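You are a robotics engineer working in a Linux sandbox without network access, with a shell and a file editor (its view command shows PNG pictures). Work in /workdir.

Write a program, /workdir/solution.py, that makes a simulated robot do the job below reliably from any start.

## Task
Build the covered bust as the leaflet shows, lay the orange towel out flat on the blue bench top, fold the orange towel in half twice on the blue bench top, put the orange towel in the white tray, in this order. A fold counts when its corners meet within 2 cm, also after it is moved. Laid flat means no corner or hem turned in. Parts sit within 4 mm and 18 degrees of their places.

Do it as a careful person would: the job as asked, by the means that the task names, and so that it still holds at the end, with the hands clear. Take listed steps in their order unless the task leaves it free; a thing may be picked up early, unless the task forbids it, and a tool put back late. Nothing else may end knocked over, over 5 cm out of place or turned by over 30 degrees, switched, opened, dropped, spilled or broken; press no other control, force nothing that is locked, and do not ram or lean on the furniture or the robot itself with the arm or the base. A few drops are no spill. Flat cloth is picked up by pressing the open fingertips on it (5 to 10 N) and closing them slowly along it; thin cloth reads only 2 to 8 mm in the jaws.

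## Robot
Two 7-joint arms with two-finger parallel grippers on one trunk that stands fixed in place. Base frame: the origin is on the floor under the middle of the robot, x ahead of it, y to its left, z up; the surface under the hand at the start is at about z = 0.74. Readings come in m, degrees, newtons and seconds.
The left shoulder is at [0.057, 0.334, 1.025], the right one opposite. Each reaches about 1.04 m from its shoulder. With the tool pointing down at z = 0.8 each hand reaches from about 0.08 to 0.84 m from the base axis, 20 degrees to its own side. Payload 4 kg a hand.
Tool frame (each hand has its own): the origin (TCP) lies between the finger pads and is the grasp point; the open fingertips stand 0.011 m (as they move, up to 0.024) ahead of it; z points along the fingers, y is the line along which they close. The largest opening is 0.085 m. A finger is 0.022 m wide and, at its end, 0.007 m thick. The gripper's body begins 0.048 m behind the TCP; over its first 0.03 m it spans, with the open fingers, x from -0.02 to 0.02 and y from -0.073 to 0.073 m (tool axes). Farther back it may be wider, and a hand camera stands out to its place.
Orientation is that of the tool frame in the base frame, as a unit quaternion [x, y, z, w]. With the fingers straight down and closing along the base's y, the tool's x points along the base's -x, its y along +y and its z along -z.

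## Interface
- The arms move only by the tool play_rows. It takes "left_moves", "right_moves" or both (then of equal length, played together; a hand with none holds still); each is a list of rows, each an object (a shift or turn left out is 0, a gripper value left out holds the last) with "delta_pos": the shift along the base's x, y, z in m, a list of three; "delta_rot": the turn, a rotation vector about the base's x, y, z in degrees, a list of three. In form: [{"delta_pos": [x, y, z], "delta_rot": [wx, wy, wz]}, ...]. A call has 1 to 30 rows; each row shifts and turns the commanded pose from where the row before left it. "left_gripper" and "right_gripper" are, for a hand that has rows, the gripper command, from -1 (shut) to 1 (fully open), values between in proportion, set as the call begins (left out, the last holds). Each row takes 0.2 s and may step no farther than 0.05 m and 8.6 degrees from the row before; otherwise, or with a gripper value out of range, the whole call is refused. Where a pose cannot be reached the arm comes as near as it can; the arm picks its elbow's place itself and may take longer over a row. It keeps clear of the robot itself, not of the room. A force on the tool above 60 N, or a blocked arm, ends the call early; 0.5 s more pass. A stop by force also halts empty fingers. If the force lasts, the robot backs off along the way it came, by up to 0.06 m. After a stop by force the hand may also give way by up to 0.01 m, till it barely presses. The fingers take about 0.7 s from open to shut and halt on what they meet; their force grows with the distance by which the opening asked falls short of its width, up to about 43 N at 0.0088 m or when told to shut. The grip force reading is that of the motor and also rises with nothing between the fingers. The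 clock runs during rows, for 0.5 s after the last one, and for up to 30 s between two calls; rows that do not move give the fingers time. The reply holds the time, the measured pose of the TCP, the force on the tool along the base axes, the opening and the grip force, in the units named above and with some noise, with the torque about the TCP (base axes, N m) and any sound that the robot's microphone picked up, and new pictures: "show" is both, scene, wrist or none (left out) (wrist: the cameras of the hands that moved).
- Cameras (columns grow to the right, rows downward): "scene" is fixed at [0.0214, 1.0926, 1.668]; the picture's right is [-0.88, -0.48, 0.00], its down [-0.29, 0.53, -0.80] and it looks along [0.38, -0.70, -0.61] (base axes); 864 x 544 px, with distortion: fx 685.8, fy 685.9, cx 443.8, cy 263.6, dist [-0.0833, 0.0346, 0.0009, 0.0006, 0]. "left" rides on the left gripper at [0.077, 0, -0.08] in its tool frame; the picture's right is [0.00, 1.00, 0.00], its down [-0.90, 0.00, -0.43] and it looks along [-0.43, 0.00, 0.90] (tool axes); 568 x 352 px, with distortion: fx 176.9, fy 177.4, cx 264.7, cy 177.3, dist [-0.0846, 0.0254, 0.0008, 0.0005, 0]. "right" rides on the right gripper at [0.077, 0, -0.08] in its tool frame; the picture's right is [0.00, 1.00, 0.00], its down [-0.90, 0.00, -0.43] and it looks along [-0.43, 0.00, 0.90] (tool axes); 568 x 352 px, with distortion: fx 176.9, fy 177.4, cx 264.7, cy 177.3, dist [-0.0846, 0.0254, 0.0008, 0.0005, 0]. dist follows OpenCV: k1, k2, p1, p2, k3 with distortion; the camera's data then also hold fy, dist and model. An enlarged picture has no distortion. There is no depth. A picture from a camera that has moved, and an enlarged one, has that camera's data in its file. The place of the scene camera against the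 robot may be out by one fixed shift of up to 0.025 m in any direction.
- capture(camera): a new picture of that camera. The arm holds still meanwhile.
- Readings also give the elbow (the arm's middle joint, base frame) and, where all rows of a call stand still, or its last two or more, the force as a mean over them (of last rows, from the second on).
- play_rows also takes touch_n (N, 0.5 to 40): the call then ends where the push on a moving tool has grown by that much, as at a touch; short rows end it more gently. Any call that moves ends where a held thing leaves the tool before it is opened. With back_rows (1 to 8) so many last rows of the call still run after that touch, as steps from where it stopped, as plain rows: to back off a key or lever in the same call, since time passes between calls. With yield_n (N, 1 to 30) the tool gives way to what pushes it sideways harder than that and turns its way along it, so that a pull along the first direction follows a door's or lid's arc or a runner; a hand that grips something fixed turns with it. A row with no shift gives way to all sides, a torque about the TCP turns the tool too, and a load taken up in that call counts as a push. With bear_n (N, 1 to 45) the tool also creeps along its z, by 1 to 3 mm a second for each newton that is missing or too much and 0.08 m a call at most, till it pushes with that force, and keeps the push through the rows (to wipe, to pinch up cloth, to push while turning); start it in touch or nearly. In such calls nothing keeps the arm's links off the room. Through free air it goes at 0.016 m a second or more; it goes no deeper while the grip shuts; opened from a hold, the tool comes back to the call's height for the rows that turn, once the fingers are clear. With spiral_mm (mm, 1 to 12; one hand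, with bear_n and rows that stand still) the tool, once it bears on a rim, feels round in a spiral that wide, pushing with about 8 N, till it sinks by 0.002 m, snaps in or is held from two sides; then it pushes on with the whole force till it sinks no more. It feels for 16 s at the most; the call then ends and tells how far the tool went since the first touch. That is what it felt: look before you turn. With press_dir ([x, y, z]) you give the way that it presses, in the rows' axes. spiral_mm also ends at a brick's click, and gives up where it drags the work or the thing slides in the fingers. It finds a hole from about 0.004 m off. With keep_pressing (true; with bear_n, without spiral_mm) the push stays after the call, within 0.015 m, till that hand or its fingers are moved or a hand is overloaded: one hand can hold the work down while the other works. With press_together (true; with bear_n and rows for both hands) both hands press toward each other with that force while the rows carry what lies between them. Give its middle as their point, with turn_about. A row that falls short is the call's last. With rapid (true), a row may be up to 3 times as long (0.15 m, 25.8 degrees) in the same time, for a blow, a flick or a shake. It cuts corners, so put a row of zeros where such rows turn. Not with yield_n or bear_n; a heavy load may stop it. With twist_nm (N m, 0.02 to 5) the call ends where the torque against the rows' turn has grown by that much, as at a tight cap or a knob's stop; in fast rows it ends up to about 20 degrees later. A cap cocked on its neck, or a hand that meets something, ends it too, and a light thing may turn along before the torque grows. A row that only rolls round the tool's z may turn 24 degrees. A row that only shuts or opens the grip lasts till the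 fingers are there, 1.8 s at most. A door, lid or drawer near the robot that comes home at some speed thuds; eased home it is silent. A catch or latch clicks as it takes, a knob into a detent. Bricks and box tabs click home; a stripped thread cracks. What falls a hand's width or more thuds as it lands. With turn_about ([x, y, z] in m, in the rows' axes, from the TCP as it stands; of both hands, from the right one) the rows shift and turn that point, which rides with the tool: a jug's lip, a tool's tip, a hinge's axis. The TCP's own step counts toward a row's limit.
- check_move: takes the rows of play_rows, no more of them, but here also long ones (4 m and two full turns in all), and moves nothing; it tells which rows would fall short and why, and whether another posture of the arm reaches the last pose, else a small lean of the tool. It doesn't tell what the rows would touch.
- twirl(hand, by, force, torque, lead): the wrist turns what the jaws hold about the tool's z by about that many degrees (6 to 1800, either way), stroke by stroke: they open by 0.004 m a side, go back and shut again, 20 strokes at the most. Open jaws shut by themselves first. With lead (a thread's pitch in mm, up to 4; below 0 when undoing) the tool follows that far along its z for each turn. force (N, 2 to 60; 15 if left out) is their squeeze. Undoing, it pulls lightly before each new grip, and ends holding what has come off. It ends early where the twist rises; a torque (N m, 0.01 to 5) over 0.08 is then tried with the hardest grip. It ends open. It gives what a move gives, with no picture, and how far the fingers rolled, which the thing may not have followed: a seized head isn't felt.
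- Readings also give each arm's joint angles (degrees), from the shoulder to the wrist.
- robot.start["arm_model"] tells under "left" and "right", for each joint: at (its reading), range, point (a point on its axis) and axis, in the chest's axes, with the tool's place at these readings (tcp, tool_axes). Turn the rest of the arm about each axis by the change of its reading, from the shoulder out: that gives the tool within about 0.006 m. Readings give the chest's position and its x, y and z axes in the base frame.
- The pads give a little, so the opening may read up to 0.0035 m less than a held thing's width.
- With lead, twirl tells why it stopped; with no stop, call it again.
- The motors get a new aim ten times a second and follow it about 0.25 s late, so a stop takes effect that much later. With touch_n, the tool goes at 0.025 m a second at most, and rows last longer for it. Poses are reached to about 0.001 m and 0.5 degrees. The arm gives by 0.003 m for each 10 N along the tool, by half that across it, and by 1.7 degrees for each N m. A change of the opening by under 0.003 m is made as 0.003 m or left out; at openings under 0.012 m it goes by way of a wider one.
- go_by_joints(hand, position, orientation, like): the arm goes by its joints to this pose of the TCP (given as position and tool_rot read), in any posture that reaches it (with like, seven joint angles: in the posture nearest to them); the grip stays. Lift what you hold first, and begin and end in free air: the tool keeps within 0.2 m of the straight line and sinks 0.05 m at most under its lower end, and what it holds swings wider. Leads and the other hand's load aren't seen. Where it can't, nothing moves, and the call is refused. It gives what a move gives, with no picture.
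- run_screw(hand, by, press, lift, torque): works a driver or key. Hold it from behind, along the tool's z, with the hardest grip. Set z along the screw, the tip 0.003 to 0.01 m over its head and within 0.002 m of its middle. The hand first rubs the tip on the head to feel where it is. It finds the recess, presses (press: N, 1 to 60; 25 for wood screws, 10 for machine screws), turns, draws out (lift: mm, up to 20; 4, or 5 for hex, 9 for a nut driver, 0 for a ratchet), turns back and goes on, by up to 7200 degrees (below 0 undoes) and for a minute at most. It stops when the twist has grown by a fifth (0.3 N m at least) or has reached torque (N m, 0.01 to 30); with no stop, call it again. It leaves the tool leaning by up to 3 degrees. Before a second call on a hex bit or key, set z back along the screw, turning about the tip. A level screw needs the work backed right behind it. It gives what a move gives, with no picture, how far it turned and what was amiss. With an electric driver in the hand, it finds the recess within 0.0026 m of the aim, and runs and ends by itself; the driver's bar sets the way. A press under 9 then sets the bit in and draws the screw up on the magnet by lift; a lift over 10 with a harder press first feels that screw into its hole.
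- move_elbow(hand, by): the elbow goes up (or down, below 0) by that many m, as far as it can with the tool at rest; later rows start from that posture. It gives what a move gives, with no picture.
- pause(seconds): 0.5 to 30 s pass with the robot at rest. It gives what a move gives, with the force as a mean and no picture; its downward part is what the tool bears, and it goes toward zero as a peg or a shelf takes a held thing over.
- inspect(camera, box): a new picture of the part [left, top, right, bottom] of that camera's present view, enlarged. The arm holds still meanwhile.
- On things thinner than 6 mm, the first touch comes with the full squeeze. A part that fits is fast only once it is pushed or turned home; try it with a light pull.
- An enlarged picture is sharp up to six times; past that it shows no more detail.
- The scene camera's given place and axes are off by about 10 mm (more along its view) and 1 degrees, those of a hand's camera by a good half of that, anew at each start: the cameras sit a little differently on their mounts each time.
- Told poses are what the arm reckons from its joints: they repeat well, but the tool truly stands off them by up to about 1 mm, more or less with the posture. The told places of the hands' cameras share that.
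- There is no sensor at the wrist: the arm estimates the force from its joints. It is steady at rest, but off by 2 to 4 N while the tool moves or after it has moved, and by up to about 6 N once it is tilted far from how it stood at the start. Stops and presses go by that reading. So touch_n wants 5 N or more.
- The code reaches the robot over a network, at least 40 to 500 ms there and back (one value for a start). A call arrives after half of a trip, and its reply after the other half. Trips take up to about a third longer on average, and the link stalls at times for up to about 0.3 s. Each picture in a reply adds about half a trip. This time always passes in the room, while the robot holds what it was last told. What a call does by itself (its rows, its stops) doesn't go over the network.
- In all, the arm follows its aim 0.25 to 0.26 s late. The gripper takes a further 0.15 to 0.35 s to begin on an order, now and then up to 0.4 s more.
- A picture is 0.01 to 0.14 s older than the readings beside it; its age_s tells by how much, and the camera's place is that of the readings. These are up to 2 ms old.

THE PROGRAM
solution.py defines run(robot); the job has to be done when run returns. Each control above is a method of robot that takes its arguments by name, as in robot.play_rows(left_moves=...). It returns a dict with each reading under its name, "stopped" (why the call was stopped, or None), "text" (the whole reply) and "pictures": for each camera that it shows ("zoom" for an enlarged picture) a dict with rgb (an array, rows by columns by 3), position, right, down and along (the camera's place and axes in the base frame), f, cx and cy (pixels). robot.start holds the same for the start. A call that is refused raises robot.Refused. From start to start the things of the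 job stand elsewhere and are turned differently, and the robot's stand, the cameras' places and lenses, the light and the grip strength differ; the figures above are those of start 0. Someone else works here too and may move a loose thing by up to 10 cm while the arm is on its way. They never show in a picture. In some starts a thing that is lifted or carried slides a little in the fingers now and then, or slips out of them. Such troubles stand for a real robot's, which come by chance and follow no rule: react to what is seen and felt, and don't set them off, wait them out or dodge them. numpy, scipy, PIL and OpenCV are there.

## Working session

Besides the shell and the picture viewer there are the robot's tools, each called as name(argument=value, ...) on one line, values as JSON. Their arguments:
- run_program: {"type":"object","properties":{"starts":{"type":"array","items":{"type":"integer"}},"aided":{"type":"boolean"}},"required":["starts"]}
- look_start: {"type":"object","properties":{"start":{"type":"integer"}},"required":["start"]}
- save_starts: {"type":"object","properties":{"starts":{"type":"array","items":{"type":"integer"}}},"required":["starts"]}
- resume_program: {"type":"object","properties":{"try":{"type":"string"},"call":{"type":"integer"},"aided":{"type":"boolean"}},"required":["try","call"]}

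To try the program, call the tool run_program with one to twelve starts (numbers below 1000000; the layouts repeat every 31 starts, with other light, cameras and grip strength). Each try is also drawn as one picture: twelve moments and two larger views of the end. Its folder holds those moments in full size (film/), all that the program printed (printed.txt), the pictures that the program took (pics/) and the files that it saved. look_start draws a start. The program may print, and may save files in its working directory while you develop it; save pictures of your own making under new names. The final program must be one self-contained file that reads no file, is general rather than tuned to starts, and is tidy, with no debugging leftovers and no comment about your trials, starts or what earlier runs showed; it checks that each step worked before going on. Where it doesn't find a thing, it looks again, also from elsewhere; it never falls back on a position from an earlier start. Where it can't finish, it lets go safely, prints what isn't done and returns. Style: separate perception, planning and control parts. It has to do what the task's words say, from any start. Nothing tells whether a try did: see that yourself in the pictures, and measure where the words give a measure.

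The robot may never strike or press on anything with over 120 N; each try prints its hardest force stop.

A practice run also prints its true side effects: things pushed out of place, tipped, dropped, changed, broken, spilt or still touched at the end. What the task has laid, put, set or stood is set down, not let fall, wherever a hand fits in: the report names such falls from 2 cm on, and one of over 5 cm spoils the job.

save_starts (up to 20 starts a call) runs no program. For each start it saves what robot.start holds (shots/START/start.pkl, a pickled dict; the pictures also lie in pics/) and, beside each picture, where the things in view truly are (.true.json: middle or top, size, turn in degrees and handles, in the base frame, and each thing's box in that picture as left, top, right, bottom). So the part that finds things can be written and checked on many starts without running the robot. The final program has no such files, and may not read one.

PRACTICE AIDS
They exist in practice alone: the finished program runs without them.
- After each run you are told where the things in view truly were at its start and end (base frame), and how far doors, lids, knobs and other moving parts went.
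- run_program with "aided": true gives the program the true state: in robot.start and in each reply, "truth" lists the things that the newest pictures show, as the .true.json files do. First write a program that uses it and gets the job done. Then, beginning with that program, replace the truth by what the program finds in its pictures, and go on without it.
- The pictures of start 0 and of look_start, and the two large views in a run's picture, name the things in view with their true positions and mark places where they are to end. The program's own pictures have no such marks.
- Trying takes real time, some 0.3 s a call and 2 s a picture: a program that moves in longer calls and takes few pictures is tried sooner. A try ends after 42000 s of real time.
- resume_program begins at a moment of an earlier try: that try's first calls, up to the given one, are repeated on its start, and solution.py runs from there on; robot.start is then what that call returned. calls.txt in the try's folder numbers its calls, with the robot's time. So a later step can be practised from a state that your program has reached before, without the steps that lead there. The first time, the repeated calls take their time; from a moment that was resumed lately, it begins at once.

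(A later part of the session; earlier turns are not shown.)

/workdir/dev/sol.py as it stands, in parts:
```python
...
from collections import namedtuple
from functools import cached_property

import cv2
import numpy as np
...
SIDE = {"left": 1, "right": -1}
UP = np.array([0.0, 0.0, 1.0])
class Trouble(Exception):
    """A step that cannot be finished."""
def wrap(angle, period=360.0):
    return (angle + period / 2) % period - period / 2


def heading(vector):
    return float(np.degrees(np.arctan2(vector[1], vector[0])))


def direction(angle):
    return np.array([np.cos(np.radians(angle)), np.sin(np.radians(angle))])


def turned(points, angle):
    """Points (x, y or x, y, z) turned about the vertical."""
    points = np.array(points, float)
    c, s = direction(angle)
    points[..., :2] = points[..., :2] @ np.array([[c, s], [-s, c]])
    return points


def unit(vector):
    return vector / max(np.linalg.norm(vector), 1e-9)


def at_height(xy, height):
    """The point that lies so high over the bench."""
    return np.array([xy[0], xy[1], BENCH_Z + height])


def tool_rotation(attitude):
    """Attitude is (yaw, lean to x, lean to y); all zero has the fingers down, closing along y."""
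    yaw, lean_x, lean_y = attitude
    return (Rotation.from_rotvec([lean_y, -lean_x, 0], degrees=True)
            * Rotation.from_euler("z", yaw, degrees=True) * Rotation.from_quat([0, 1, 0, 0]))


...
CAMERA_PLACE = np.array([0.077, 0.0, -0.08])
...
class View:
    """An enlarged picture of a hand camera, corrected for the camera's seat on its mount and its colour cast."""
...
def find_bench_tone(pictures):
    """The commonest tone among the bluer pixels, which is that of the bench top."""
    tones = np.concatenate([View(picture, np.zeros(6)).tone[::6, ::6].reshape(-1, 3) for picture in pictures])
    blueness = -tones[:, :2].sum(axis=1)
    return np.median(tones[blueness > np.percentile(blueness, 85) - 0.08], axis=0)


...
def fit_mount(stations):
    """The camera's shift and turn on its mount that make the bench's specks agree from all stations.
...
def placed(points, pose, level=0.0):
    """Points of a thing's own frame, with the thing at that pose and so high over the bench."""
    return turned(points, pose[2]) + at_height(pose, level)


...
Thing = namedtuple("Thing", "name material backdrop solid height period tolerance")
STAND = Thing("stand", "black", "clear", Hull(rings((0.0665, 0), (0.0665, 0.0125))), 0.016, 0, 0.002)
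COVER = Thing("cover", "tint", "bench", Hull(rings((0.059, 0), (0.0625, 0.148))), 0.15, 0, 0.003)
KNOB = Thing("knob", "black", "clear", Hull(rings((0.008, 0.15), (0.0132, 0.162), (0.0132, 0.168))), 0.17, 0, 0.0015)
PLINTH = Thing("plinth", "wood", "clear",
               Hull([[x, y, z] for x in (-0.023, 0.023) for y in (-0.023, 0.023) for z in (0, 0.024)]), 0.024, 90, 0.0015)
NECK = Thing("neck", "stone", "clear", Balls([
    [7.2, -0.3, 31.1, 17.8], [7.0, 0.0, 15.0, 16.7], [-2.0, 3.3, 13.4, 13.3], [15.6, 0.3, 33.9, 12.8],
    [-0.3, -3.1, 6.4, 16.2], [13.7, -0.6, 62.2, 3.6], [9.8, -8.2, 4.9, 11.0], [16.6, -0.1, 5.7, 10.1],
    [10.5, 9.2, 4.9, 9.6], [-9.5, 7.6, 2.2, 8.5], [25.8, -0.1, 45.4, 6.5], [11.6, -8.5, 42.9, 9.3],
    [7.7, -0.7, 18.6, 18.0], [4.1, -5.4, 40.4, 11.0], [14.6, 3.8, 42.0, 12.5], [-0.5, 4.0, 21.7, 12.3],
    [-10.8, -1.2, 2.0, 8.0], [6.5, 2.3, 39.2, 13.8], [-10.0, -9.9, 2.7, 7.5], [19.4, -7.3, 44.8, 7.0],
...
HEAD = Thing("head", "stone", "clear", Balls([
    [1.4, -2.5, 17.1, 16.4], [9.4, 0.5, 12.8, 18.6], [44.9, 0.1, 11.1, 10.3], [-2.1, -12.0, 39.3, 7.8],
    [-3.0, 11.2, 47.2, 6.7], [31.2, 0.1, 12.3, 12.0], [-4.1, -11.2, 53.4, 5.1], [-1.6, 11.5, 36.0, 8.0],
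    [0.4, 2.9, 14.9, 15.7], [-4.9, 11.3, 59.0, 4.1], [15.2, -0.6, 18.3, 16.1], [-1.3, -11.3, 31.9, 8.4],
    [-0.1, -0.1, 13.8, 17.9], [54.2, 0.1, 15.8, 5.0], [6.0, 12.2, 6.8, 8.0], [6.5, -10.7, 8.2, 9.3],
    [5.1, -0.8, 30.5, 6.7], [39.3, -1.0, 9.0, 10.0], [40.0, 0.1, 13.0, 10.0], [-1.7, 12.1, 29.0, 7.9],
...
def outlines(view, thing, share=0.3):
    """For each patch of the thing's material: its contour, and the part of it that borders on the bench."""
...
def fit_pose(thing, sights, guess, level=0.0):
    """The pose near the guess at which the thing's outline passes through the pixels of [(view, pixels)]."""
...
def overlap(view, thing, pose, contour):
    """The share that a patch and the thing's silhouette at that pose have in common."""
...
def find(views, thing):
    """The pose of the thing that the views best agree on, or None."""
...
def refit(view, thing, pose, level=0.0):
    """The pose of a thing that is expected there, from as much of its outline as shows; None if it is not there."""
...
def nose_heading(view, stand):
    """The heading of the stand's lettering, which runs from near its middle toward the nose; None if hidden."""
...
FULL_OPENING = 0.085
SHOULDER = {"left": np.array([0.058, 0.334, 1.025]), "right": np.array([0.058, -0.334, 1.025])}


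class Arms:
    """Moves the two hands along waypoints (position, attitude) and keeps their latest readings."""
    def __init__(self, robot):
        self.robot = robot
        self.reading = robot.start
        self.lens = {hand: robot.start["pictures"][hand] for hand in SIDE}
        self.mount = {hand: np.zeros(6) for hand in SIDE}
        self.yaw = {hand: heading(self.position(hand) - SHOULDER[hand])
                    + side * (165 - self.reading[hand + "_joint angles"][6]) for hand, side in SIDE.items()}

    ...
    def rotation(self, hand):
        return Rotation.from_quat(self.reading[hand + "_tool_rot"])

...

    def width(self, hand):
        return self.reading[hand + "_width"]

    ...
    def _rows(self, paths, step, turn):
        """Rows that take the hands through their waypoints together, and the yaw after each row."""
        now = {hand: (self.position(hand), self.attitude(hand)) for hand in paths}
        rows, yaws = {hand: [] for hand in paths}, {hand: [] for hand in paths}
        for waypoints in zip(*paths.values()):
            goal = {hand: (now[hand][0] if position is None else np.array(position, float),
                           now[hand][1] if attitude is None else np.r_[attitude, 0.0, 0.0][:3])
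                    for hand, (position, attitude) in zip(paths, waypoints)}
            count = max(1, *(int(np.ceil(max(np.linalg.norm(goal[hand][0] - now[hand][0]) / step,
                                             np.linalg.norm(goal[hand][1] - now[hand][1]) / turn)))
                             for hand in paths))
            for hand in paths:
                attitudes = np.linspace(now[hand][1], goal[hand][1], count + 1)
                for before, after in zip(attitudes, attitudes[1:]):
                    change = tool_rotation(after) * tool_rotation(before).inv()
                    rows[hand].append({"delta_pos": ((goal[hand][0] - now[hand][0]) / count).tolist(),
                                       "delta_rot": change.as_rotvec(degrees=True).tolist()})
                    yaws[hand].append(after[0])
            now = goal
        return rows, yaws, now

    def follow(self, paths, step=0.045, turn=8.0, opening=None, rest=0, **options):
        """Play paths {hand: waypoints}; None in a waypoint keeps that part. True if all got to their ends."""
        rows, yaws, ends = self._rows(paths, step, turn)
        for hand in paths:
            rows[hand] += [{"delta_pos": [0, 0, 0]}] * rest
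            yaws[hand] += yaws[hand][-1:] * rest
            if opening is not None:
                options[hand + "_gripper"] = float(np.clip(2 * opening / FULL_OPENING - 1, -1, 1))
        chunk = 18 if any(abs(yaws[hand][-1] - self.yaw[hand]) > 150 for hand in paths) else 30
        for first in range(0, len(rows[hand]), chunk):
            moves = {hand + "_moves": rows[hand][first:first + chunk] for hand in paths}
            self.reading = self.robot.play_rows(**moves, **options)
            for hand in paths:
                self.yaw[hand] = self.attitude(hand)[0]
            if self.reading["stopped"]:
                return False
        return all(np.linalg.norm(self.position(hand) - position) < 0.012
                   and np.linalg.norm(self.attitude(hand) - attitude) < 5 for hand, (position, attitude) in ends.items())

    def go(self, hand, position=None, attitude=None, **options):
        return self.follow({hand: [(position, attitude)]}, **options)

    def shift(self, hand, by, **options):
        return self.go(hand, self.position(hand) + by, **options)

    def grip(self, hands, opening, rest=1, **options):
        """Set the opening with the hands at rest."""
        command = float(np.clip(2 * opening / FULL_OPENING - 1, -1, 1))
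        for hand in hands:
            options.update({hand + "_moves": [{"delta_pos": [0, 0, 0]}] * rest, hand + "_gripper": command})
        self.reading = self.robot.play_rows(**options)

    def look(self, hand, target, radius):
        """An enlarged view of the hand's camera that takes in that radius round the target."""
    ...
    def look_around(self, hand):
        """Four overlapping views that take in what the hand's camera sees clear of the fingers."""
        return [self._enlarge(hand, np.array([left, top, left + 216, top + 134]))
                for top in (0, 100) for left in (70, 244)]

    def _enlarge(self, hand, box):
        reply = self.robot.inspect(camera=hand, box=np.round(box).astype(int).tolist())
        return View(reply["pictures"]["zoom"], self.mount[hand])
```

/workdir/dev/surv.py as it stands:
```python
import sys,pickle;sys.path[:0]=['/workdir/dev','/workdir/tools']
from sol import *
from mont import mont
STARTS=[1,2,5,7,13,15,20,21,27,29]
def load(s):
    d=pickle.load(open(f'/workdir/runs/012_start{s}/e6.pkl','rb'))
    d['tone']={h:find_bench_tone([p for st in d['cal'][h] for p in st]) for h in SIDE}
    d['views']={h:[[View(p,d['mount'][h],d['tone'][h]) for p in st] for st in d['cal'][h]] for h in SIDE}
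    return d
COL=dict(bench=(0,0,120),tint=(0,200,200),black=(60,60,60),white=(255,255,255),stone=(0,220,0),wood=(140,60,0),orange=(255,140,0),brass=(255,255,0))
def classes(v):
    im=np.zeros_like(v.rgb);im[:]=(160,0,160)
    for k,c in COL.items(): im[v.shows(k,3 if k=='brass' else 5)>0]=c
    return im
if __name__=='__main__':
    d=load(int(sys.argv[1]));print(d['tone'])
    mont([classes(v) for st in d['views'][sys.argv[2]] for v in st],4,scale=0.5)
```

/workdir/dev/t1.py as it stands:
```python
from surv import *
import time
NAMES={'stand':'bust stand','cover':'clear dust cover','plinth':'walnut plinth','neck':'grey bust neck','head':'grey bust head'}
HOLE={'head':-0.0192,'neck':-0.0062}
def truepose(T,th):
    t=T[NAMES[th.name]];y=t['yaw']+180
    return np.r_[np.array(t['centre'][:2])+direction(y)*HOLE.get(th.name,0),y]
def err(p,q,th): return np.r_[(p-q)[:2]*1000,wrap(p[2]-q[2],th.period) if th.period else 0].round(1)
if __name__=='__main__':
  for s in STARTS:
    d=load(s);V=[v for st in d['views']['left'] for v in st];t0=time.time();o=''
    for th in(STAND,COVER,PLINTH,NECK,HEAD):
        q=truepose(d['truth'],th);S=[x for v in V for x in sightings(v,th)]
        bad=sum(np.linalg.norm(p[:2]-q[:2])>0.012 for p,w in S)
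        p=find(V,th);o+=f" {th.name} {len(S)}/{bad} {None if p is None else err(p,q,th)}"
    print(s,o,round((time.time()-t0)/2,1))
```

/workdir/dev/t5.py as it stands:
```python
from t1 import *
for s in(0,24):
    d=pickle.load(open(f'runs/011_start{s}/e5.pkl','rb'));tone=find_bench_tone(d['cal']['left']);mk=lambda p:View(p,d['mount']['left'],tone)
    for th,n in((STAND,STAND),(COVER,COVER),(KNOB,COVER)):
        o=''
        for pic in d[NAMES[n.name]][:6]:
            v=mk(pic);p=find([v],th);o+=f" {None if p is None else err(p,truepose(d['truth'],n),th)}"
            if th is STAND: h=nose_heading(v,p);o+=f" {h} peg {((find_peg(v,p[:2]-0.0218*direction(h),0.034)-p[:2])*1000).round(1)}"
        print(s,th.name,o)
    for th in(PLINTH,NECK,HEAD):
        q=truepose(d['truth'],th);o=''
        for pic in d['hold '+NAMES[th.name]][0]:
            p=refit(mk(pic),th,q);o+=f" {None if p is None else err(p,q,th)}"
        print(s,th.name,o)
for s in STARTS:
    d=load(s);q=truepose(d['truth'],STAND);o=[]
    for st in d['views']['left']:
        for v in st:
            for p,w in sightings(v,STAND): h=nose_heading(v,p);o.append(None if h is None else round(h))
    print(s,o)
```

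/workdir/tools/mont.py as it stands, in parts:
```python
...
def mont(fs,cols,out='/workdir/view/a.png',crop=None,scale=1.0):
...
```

```bash
cd /workdir && cat > dev/t6.py <<'EOF'
from t1 import *
ims=[]
for s in(0,24):
    d=pickle.load(open(f'runs/011_start{s}/e5.pkl','rb'));tone=find_bench_tone(d['cal']['left']);mk=lambda p:View(p,d['mount']['left'],tone);print(tone)
    for th in(STAND,COVER):
      for pic in d[NAMES[th.name]][:2]:
        v=mk(pic);ims.append(classes(v));q=truepose(d['truth'],th)
        for con,px in outlines(v,th): print(s,th.name,len(con),len(px),fit_pose(th,[(v,px)],q),overlap(v,th,q,con))
    for th in(PLINTH,NECK,HEAD): ims.append(mk(d['hold '+NAMES[th.name]][0][1]).rgb)
    ims.append(classes(mk(d['hold '+NAMES[th.name]][0][1])))
mont(ims,4,scale=0.6)
EOF
python3 dev/t6.py
```

```text
[-0.07159662 -0.05155993  4.7772865 ]
0 stand 739 148 (array([ 0.66352643,  0.28833105, 90.        ]), 0.002225985624070832) 0.9425047767934688
0 stand 112 63 (array([ 0.62367638,  0.43212806, 90.        ]), 0.003431253128123082) 0.0
0 stand 722 145 (array([ 0.66549648,  0.29081918, 90.        ]), 0.0022979514392026594) 0.9437284443637683
0 cover 681 136 (array([  0.66665789,   0.50661027, 208.        ]), 0.0006135038155189369) 0.970667776159767
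0 cover 693 140 (array([  0.66691606,   0.50693886, 208.        ]), 0.0005733271569032094) 0.9292822358670336
[-0.16989517 -0.2170105   4.5040836 ]
24 stand 750 125 (array([ 0.71428307,  0.33941959, 90.        ]), 0.001052841395825175) 0.9683554957077933
24 stand 161 100 (array([ 0.67373957,  0.49444161, 90.        ]), 0.007342105254068711) 0.0
24 stand 168 98 (array([ 0.67162783,  0.1859611 , 90.        ]), 0.007212847902438455) 0.0
24 stand 734 147 (array([ 0.71506173,  0.33992022, 90.        ]), 0.0010052388943571165) 0.9713574097135741
24 cover 691 139 (array([  0.69086006,   0.55133077, 324.        ]), 0.0011512295927494354) 0.9693046565044895
24 cover 687 138 (array([  0.69068555,   0.55131677, 324.        ]), 0.001207007300192266) 0.9649556792413936
```

View /workdir/view/a.png

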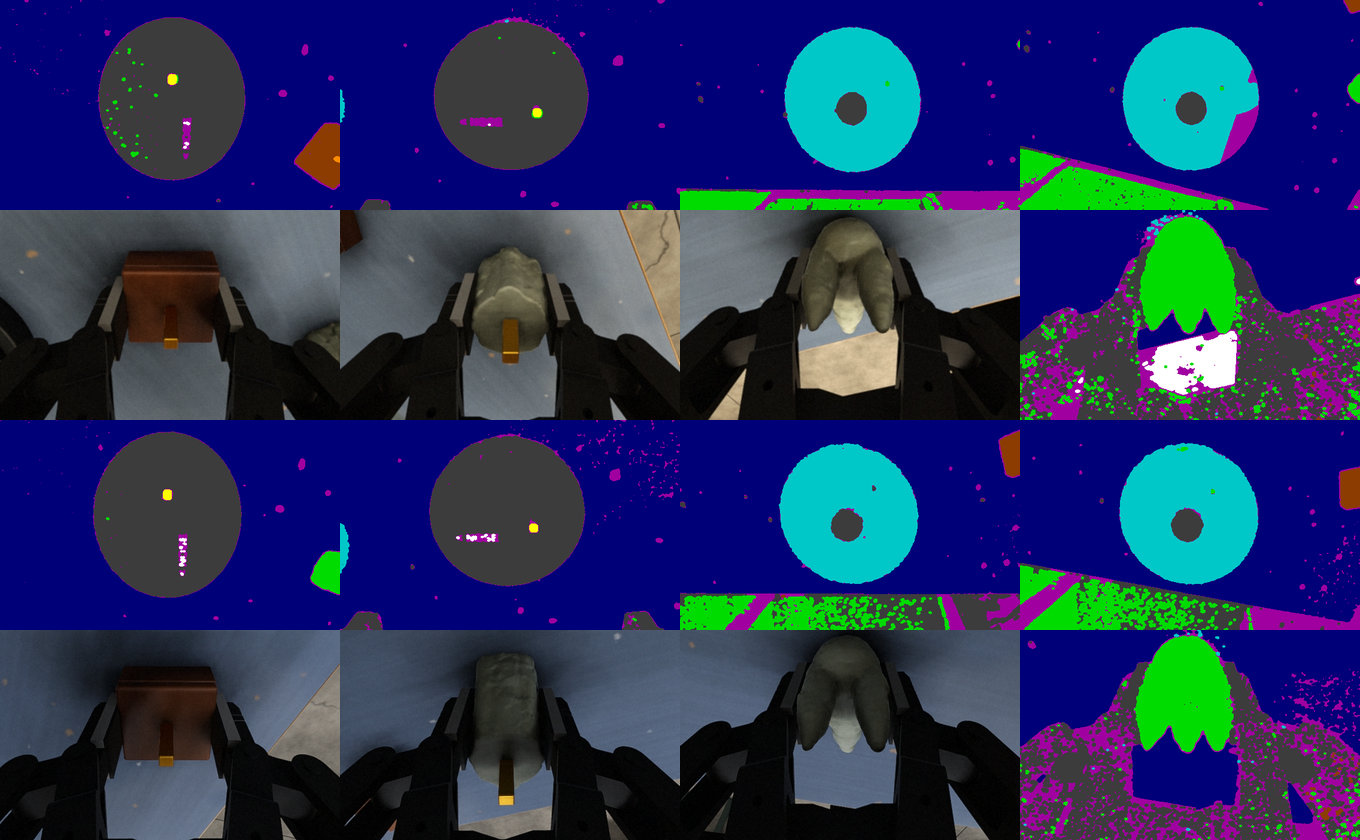

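```bash
cd /workdir && sed -i 's/Hull(rings((0.0665, 0), (0.0665, 0.0125))), 0.016, 0, 0.002)/Hull(rings((0.0672, 0), (0.0672, 0.0115))), 0.016, 0, 0.003)/' src/20_things.py && cat > src/40_plan.py <<'EOF'
# ======================================================================================
# Planning: reach, clearance, viewpoints and routes
# ======================================================================================
# A waypoint is (position, attitude). Obstacles are upright columns, rows of [x, y, radius, top].

SHOULDER = {"left": np.array([0.058, 0.334, 1.025]), "right": np.array([0.058, -0.334, 1.025])}
WRIST_REACH = 0.728
WRIST_TO_TOOL = 0.3095


def unwound(hand, position, attitude):
    """The same attitude, with its yaw taken from the one turn that the wrist can roll through."""
    middle = heading(position - SHOULDER[hand]) + SIDE[hand] * 170
    return np.r_[middle + wrap(attitude[0] - middle), attitude[1:]]


def reachable(hand, position, attitude):
    wrist = position - tool_rotation(attitude).apply(UP) * WRIST_TO_TOOL - SHOULDER[hand]
    roll = SIDE[hand] * (attitude[0] - heading(position - SHOULDER[hand]))
    return np.linalg.norm(wrist) < WRIST_REACH and 15 < roll < 310


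def leaned_to_reach(hand, position, attitude):
    """The waypoint, with the fingers leaned away from the shoulder as far as the arm's length asks."""
    outward = np.r_[0, unit((position - SHOULDER[hand])[:2])]
    leans = [attitude + lean * outward for lean in range(0, 60, 3)]
    return position, next((lean for lean in leans if reachable(hand, position, lean)), attitude)


def hand_balls(opening):
    """The hand, as balls [x, y, z, radius] in the tool frame."""
    half = opening / 2
    side = np.array([[0, half + 0.002, 0.008, 0.012], [0, half + 0.005, -0.015, 0.012],
                     [0, half + 0.018, -0.035, 0.018], [0, 0.052, -0.06, 0.022],
                     [0.082, 0.008, -0.09, 0.026], [0.055, 0.02, -0.165, 0.03]])
    trunk = [[0, 0, -0.085, 0.04], [0, 0, -0.13, 0.045], [0, 0, -0.18, 0.048], [0, 0, -0.24, 0.05], [0, 0, -0.31, 0.055]]
    return np.vstack([side, side * [1, -1, 1, 1], trunk])


def columns_of(thing, pose, level=0.0):
    """Columns that enclose a thing."""
    balls = thing.solid.balls
    centres = placed(balls[:, :3], pose, level)
    if thing.period == 360:
        return np.c_[centres[:, :2], balls[:, 3], centres[:, 2] + balls[:, 3]]
    body = [*pose[:2], np.linalg.norm(balls[:, :2], axis=1).max() + 0.002, centres[:, 2].max()]
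    return np.array([body, [*pose[:2], 0.014 if thing is COVER else 0.004, body[3] + 0.022]])


def clearance(waypoint, balls, columns):
    """The least gap between the obstacles and these balls of the tool frame."""
    centres = waypoint[0] + tool_rotation(waypoint[1]).apply(balls[:, :3])
    beside = np.linalg.norm(centres[:, None, :2] - columns[:, :2], axis=2) - columns[:, 2]
    above = centres[:, None, 2] - columns[:, 3]
    return (np.hypot(np.maximum(beside, 0), np.maximum(above, 0)) - balls[:, 3:]).min(initial=1.0)


def route(hand, start, goal, balls, columns):
    """Waypoints up, across and down to the goal, at the least height that clears the obstacles."""
    shares = np.linspace(0, 1, 2 + int(np.linalg.norm((goal[0] - start[0])[:2]) / 0.02 + abs(goal[1] - start[1])[0] / 15))
    needed = min(0.015, *(clearance(end, balls, columns) - 0.002 for end in (start, goal)))
    for height in np.arange(max(start[0][2], goal[0][2]), 1.15, 0.015):
        path = [leaned_to_reach(hand, np.r_[(start[0] + share * (goal[0] - start[0]))[:2], height],
                                start[1] + share * (goal[1] - start[1])) for share in shares]
        if min(clearance(waypoint, balls, columns) for waypoint in path) >= needed:
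            break
    return [path[0], path[len(path) // 2], path[-1], goal]


def viewpoint(target, attitude, distance, lean=0.0):
    """The waypoint from which the hand's camera sees the target at that distance, so far off the tool's axis."""
    sight = np.array([-np.sin(np.radians(lean)), 0, np.cos(np.radians(lean))])
    attitude = np.r_[attitude, 0.0, 0.0][:3]
    return target - tool_rotation(attitude).apply(CAMERA_PLACE + sight * distance), attitude


def best_viewpoint(hand, target, offset, near_yaw, columns):
    """A waypoint that puts the camera about at that offset from the target, with a clear sight of it."""
    options = []
    for yaw in SIDE[hand] * np.arange(30, 300, 15):
        for lean, back in product(range(0, 50, 10), (0, 0.04, 0.08, 0.14, 0.2)):
            outward = unit((target - SHOULDER[hand])[:2])
            attitude = np.r_[yaw, lean * outward]
            camera = target + offset - np.r_[back * outward, 0]
            x, y, z = tool_rotation(attitude).inv().apply(target - camera)
            askew = max(abs(np.degrees(np.arctan2(-x, z)) - 10) - 12, 0) + max(abs(np.degrees(np.arctan2(y, z))) - 15, 0)
            options.append((abs(yaw - near_yaw) / 10 + lean / 5 + 2 * askew + 400 * back,
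                            camera - tool_rotation(attitude).apply(CAMERA_PLACE), attitude))
    for _, position, attitude in sorted(options, key=lambda option: option[0]):
        if reachable(hand, position, attitude) and clearance((position, attitude), hand_balls(0.085), columns) > 0.015:
            return position, attitude
    return None


# ======================================================================================
# Planning: grasps of the bust's parts and the cover
# ======================================================================================

PEG_LENGTH = 0.018
STAND_PEG = -0.0218
# point: of the tool, in the thing's frame; seat: where the thing's origin ends, along the stand's nose and up
Hold = namedtuple("Hold", "point width opening turns seat")
HOLDS = {
    PLINTH: Hold([0, 0, 0.026], 0.046, 0.066, range(0, 360, 90), (STAND_PEG, 0.016)),
    NECK: Hold([0.0062, 0, 0.034], 0.0372, 0.058, (0, 180), (STAND_PEG, 0.040)),
    HEAD: Hold([0.0072, 0, 0.030], 0.040, 0.060, (0, 180), (STAND_PEG + 0.0137, 0.086)),
    COVER: Hold([0, 0, 0.174], 0.026, 0.060, range(0, 360, 15), (0, 0.011)),
}


def seat_pose(thing, stand):
    along, level = HOLDS[thing].seat
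    return np.r_[stand[:2] + along * direction(stand[2]), stand[2]], level


def hand_on(hand, thing, grasp, pose, level=0.0):
    """The waypoint of a hand that has that grasp (an attitude in the thing's frame) of a thing at that pose."""
    position = placed(HOLDS[thing].point, pose, level)
    return position, unwound(hand, position, np.r_[grasp[0] + pose[2], turned(grasp[1:], pose[2])])


def choose_grasp(hand, thing, pose, goal, level, rise, columns):
    """The grasp with which the hand is best clear and within reach where it takes the thing and where it sets it.

    Returns the grasp, the goal with the yaw that suits it, and the gap that is left.
    """
    balls, best = hand_balls(HOLDS[thing].opening), (-np.inf, None, None, -1.0)
    goal_yaws = {360: [0], 90: [0, 90, 180, 270], 0: range(0, 360, 30)}[thing.period]
    for turn, pitch, roll in product(HOLDS[thing].turns, (0, 12, -12, 24, -24), (0, 6, -6) if thing.period else (0,)):
        grasp = np.r_[turn, turned([pitch, roll], turn)]
        taking = hand_on(hand, thing, grasp, pose)
        if not reachable(hand, taking[0] + 0.03 * UP, taking[1]):
            continue
        gap_taking = clearance(taking, balls, columns)
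        for extra in goal_yaws:
            setting = hand_on(hand, thing, grasp, goal + [0, 0, extra], level)
            if reachable(hand, setting[0] + rise * UP, setting[1]):
                gap = min(gap_taking, clearance(setting, balls, columns))
                score = 1000 * min(gap, 0.02) - abs(pitch) / 6 - abs(roll) - abs(setting[1][0] - taking[1][0]) / 100
                if score > best[0]:
                    best = score, grasp, goal + [0, 0, extra], gap
    return best[1:]


EOF
python3 - <<'EOF'
s=open('src/00_head.py').read()
s=s.replace("from functools import cached_property\n","from functools import cached_property\nfrom itertools import product\n")
open('src/00_head.py','w').write(s)
s=open('src/50_control.py').read()
s=s.replace('SHOULDER = {"left": np.array([0.058, 0.334, 1.025]), "right": np.array([0.058, -0.334, 1.025])}\n','')
s=s.replace("        self.mount = {hand: np.zeros(6) for hand in SIDE}\n","        self.mount = {hand: np.zeros(6) for hand in SIDE}\n        self.bench_tone = {hand: np.zeros(3) for hand in SIDE}\n")
s=s.replace('''        return View(reply["pictures"]["zoom"], self.mount[hand])''','''        return View(reply["pictures"]["zoom"], self.mount[hand], self.bench_tone[hand])''')
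s=s.replace('"""Rows that take the hands through their waypoints together, and the yaw after each row."""','"""Rows that take the hands through their waypoints together, and where they end."""')
s=s.replace("rows, yaws = {hand: [] for hand in paths}, {hand: [] for hand in paths}","rows = {hand: [] for hand in paths}")
s=s.replace("                    yaws[hand].append(after[0])\n","").replace("return rows, yaws, now","return rows, now").replace("rows, yaws, ends =","rows, ends =").replace("            yaws[hand] += yaws[hand][-1:] * rest\n","")
s=s.replace("        chunk = 18 if any(abs(yaws[hand][-1] - self.yaw[hand]) > 150 for hand in paths) else 30\n","        chunk = 20 if any(abs(ends[hand][1][0] - self.yaw[hand]) > 150 for hand in paths) else 30\n")
s=s.replace('''    def width(self, hand):''','''    def waypoint(self, hand):
        return self.position(hand), self.attitude(hand)

    def width(self, hand):''')
s=s.replace("now = {hand: (self.position(hand), self.attitude(hand)) for hand in paths}","now = {hand: self.waypoint(hand) for hand in paths}")
open('src/50_control.py','w').write(s+"\n")
EOF
cat > src/60_bust.py <<'EOF'
# ======================================================================================
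# Job: the survey and the bust
# ======================================================================================

# yaw, lean forward, lean outward, and the spots that the left and the right camera look at
SURVEY = [(30, 0, 0, (0.58, 0.12), (0.58, -0.33)), (95, 12, 0, (0.60, 0.30), (0.60, -0.22)),
          (170, 20, 0, (0.60, 0.45), (0.60, -0.08)), (240, 10, 0, (0.58, 0.30), (0.58, -0.22)),
          (180, 15, 0, (0.58, 0.10), (0.58, -0.38)), (100, 12, 10, (0.62, 0.48), (0.58, -0.12))]
PARKED = {hand: (np.array([0.36, side * 0.42, 1.05]), np.array([side * 90.0, 0, 0])) for hand, side in SIDE.items()}


def survey(arms):
    """Look the bench over with both hands, calibrate their cameras on the way, and return their views."""
    stations = {hand: [] for hand in SIDE}
    for yaw, forward, outward, *spots in SURVEY:
        arms.follow({hand: [viewpoint(at_height(spot, 0), [side * yaw, forward, side * outward], 0.38, 12)]
                     for (hand, side), spot in zip(SIDE.items(), spots)}, rest=1)
        for hand in SIDE:
            stations[hand].append([view.picture for view in arms.look_around(hand)])
    views = []
    for hand in SIDE:
        pictures = sum(stations[hand], [])
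        mount = fit_mount(stations[hand])
        arms.mount[hand] = np.zeros(6) if mount is None else mount
        arms.bench_tone[hand] = find_bench_tone(pictures)
        views += [View(picture, arms.mount[hand], arms.bench_tone[hand]) for picture in pictures]
    return views


class Bust:
    """Builds the bust on its stand with one hand and covers it."""

    hand = "left"

    def __init__(self, arms, views):
        self.arms = arms
        self.poses = {thing: find(views, thing) for thing in (STAND, PLINTH, NECK, HEAD, COVER)}
        self.built = []

    def obstacles(self, *but):
        columns = [np.zeros((0, 4))]
        for thing, pose in self.poses.items():
            if thing in self.built:
                columns.append(columns_of(thing, *seat_pose(thing, self.poses[STAND])))
            elif thing not in but and pose is not None:
                columns.append(columns_of(thing, pose))
        return np.vstack(columns)

    def travel(self, goal, held=None, load=np.zeros((0, 4)), **options):
        balls = np.vstack([hand_balls(self.arms.width(self.hand)), load])
        path = route(self.hand, self.arms.waypoint(self.hand), goal, balls, self.obstacles(held))
        return self.arms.follow({self.hand: path}, rest=1, **options)

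    def view_of(self, spot, radius, height=0.3, aside=(0, 0)):
        target = at_height(spot, 0.02)
        self.travel(best_viewpoint(self.hand, target, np.r_[aside, height], self.arms.yaw[self.hand], self.obstacles()))
        return self.arms.look(self.hand, target, radius)

    def locate(self, thing):
        """Look at the thing from above; where it is not at its last place, look round for it."""
        for radius in (0.1 if thing in (STAND, COVER) else 0.06, 0.18, 0.1):
            view = self.view_of(self.poses[thing], radius, 0.36 if thing is COVER else 0.3)
            pose = find([view], thing)
            if pose is None:
                continue
            moved = np.linalg.norm(pose[:2] - self.poses[thing][:2])
            if thing is STAND:
                pose[2] = nose_heading(view, pose)
            self.poses[thing] = pose
            debug('located', thing, pose)
            if moved < 0.03:
                return pose
        raise Trouble(f"the {thing.name} was not found")

    def pick(self, thing, grasp):
        arms, hand, hold = self.arms, self.hand, HOLDS[thing]
        position, attitude = hand_on(hand, thing, grasp, self.poses[thing])
        above = 0.04 if thing is COVER else thing.height + 0.045 - hold.point[2]
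        self.travel((position + above * UP, attitude), opening=hold.opening)
        for rise in (above, 0):
            pose = refit(arms.look(hand, position, 0.06), KNOB if thing is COVER else thing, self.poses[thing])
            debug('refit', thing, pose)
            if pose is None:
                arms.go(hand, position + above * UP)
                return False
            if rise:
                if thing is COVER:
                    self.poses[thing] = pose
                    position, attitude = hand_on(hand, thing, grasp, pose)
                if not arms.follow({hand: [(position + 0.6 * above * UP, attitude), (position, attitude)]}, step=0.01, touch_n=10):
                    debug('descent stopped')
                    arms.go(hand, position + above * UP)
                    return False
        arms.grip([hand], hold.width + 0.003, rest=2)
        arms.grip([hand], 0, rest=3)
        debug('gripped', thing, refit(arms.look(hand, position, 0.05), KNOB if thing is COVER else thing, self.poses[thing]))
        return abs(arms.width(hand) - hold.width) < 0.005

    def add(self, thing):
        arms, hand, hold = self.arms, self.hand, HOLDS[thing]
        rise = 0.155 if thing is COVER else PEG_LENGTH + 0.008
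        for _ in range(4):
            goal, level = seat_pose(thing, self.locate(STAND))
            pose = self.locate(thing)
            grasp, goal, gap = choose_grasp(hand, thing, pose, goal, level, rise, self.obstacles(thing))
            debug(f'grasp {grasp} gap {gap:.3f}')
            if not self.pick(thing, grasp):
                arms.grip([hand], hold.opening, rest=3)
                continue
            load = np.c_[arms.rotation(hand).inv().apply(placed(thing.solid.balls[:, :3], pose) - arms.position(hand)),
                         thing.solid.balls[:, 3] + 0.002]
            position, attitude = hand_on(hand, thing, grasp, goal, level)
            ok = self.travel((position + rise * UP, attitude), thing, load, step=0.025, turn=6)
            arms.look(hand, arms.position(hand) - hold.point[2] * UP, 0.05 if thing is not COVER else 0.08)
            debug(f'carried {ok}', thing, goal, level + rise)
            arms.go(hand, position + 0.001 * UP, attitude, step=0.004, touch_n=8)
            debug(f'down {1000 * (arms.position(hand) - position)}')
            if arms.position(hand)[2] > position[2] + 0.004:
                arms.grip([hand], 0, rest=3, bear_n=15, spiral_mm=5, press_dir=[0, 0, -1])
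                debug('spiral ' + arms.reading['text'][:200])
            else:
                arms.grip([hand], 0, rest=5, bear_n=12, press_dir=[0, 0, -1])
            debug(f'pressed {1000 * (arms.position(hand) - position)}')
            arms.grip([hand], hold.opening, rest=4)
            arms.look(hand, position, 0.06)
            debug('released', thing, goal, level)
            arms.shift(hand, 0.06 * UP, step=0.02)
            self.built.append(thing)
            return

    def build(self):
        for thing in (PLINTH, NECK, HEAD, COVER):
            self.add(thing)


EOF
cat > dev/dbg.py <<'EOF'

import pickle,time
TRUTH={};G={}
np.set_printoptions(precision=1,suppress=True,linewidth=200)
class Spy:
    """dev wrapper: keeps truth, prints stops"""
    def __init__(s,r):
        s._r=r;s.Refused=r.Refused;s.start=dict(r.start);s.note(r.start);s.n=0;s.last=r.start
        if 'left_position' not in s.start or set(s.start.get('pictures') or {})<{'left','right','scene'}:
            pics={h:s.note(r.capture(camera=h))['pictures'][h] for h in('left','right','scene')}
            s.start=dict(r.pause(seconds=0.5));s.start['pictures']=pics
        G['spy']=s
    def note(s,r):
        for t in r.get('truth') or []: TRUTH[t['name']+('_top' if 'top' in t else '')]=t
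        if 'left_position' in r: s.last=r
        if r.get('stopped') and 'touch' not in str(r['stopped']): print('  STOP',r['time_s'],r['stopped'])
        return r
    def __getattr__(s,n):
        f=getattr(s._r,n)
        def call(**k):
            s.n+=1;return s.note(f(**k))
        return call
def st(A,h):
    r=A.reading;return f"t={r['time_s']} p={r[h+'_position']} F={r[h+'_force']} w={r[h+'_width']} ff={r[h+'_finger_force']}"
def tw():
    t=TRUTH['orange towel'];return f"{t['own_corners']} open {t['lies_open']} top {t['top_z']}"
NAMES={'stand':'bust stand','cover':'clear dust cover','plinth':'walnut plinth','neck':'grey bust neck','head':'grey bust head'}
def debug(msg,thing=None,pose=None,level=0.0):
    r=G['spy'].last;o=f"#{G['spy'].n} t{r['time_s']:.0f} {msg}"
    if thing is not None:
        o+=' '+thing.name
        t=TRUTH.get(NAMES[thing.name])
        if pose is None: o+=' None'
        elif t:
            y=t['yaw']+180;q=np.array(t['centre'][:2])+direction(y)*{'head':-0.0192,'neck':-0.0062}.get(thing.name,0)
            o+=f" true-est {(q-pose[:2])*1000} z {(t['foot_top_z'][0]-0.74-level)*1000:.0f} yaw {wrap(y-pose[2],thing.period or 360) if thing is not COVER else 0:.1f} tilt {t['tilt']}"
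        else: o+=f" {pose*[1000,1000,1]}"
    print(o+f" | w {r['left_width']*1000:.1f} F {r['left_force']} j7 {r['left_joint angles'][6]:.0f}")
EOF
cat > dev/b1.py <<'EOF'
def run(robot):
    A=Arms(Spy(robot))
    views=survey(A);A.follow({'right':[PARKED['right']]})
    B=Bust(A,views);B.build()
EOF
cat src/*.py dev/dbg.py dev/b1.py > solution.py; cat src/*.py > dev/sol.py; python3 dev/t5.py
```

```text
0 stand  [-1.5 -1.2  0. ] 87.5650078143582 peg [ -0.7 -21.2] [-0.2  0.9  0. ] 88.83340006443706 peg [ -1.4 -21.9]
0 cover  [-1.3 -0.4  0. ] [-1.1 -0.1  0. ]
0 knob  [-1.4 -0.4  0. ] [-1.5  0.1  0. ]
0 plinth  [ 1.2  0.1 -1.8] [ 0.   0.9 -1.8] [ 0.6  1.9 -0.5]
0 neck  [0.9 0.8 1.3] [ 1.   1.3 -2.8] [ 2.5  2.4 -0.8]
0 head  [ 0.5  0.3 -1.5] [ 1.8  1.8 -0.3] [ 2.3  0.4 -0.7]
24 stand  [-0.7 -0.3  0. ] 88.9721930511439 peg [ -0.5 -21.5] [-0.5 -0.1  0. ] 89.64479948363746 peg [ -0.1 -21.8]
24 cover  [-1.1 -0.7  0. ] [-1.3 -0.7  0. ]
24 knob  [-1.3 -0.6  0. ] [-1.4 -0.8  0. ]
24 plinth  [-0.4 -0.5  0.9] None None
24 neck  [ 0.5 -0.5  0.2] [ 0.2 -1.6  1.4] [ 0.1 -0.5  2.5]
24 head  [ 0.3 -0.   0. ] [0.5 0.2 0.1] [-0.7 -0.2  0.5]
1 [89, 89, 88, None, 88, 88, 89, None, 89]
2 [90, 89, 88, 89, 89, 89, None]
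5 [None, 89, 89, 89, 88, 89, 89, 89]
7 [90, 90, 88, 89, 89, 89, None, None, 90, 89, 89, 89]
13 [89, None, 88, 84, 89, 89, None, 89, None, 89, 89]
15 [89, 90, 88, 88, 89, 89]
20 [90, 90, 89, 89, 89, 88, 89, 89, 89, 89, 89, None]
21 [90, None, 89, 89, 84, 89, 88, 89, None, 88, 88]
27 [None, 89, 88, 89, 89, 89, 89, 89, 89]
29 [89, 90, 88, 89, 89, 89, 89]
```

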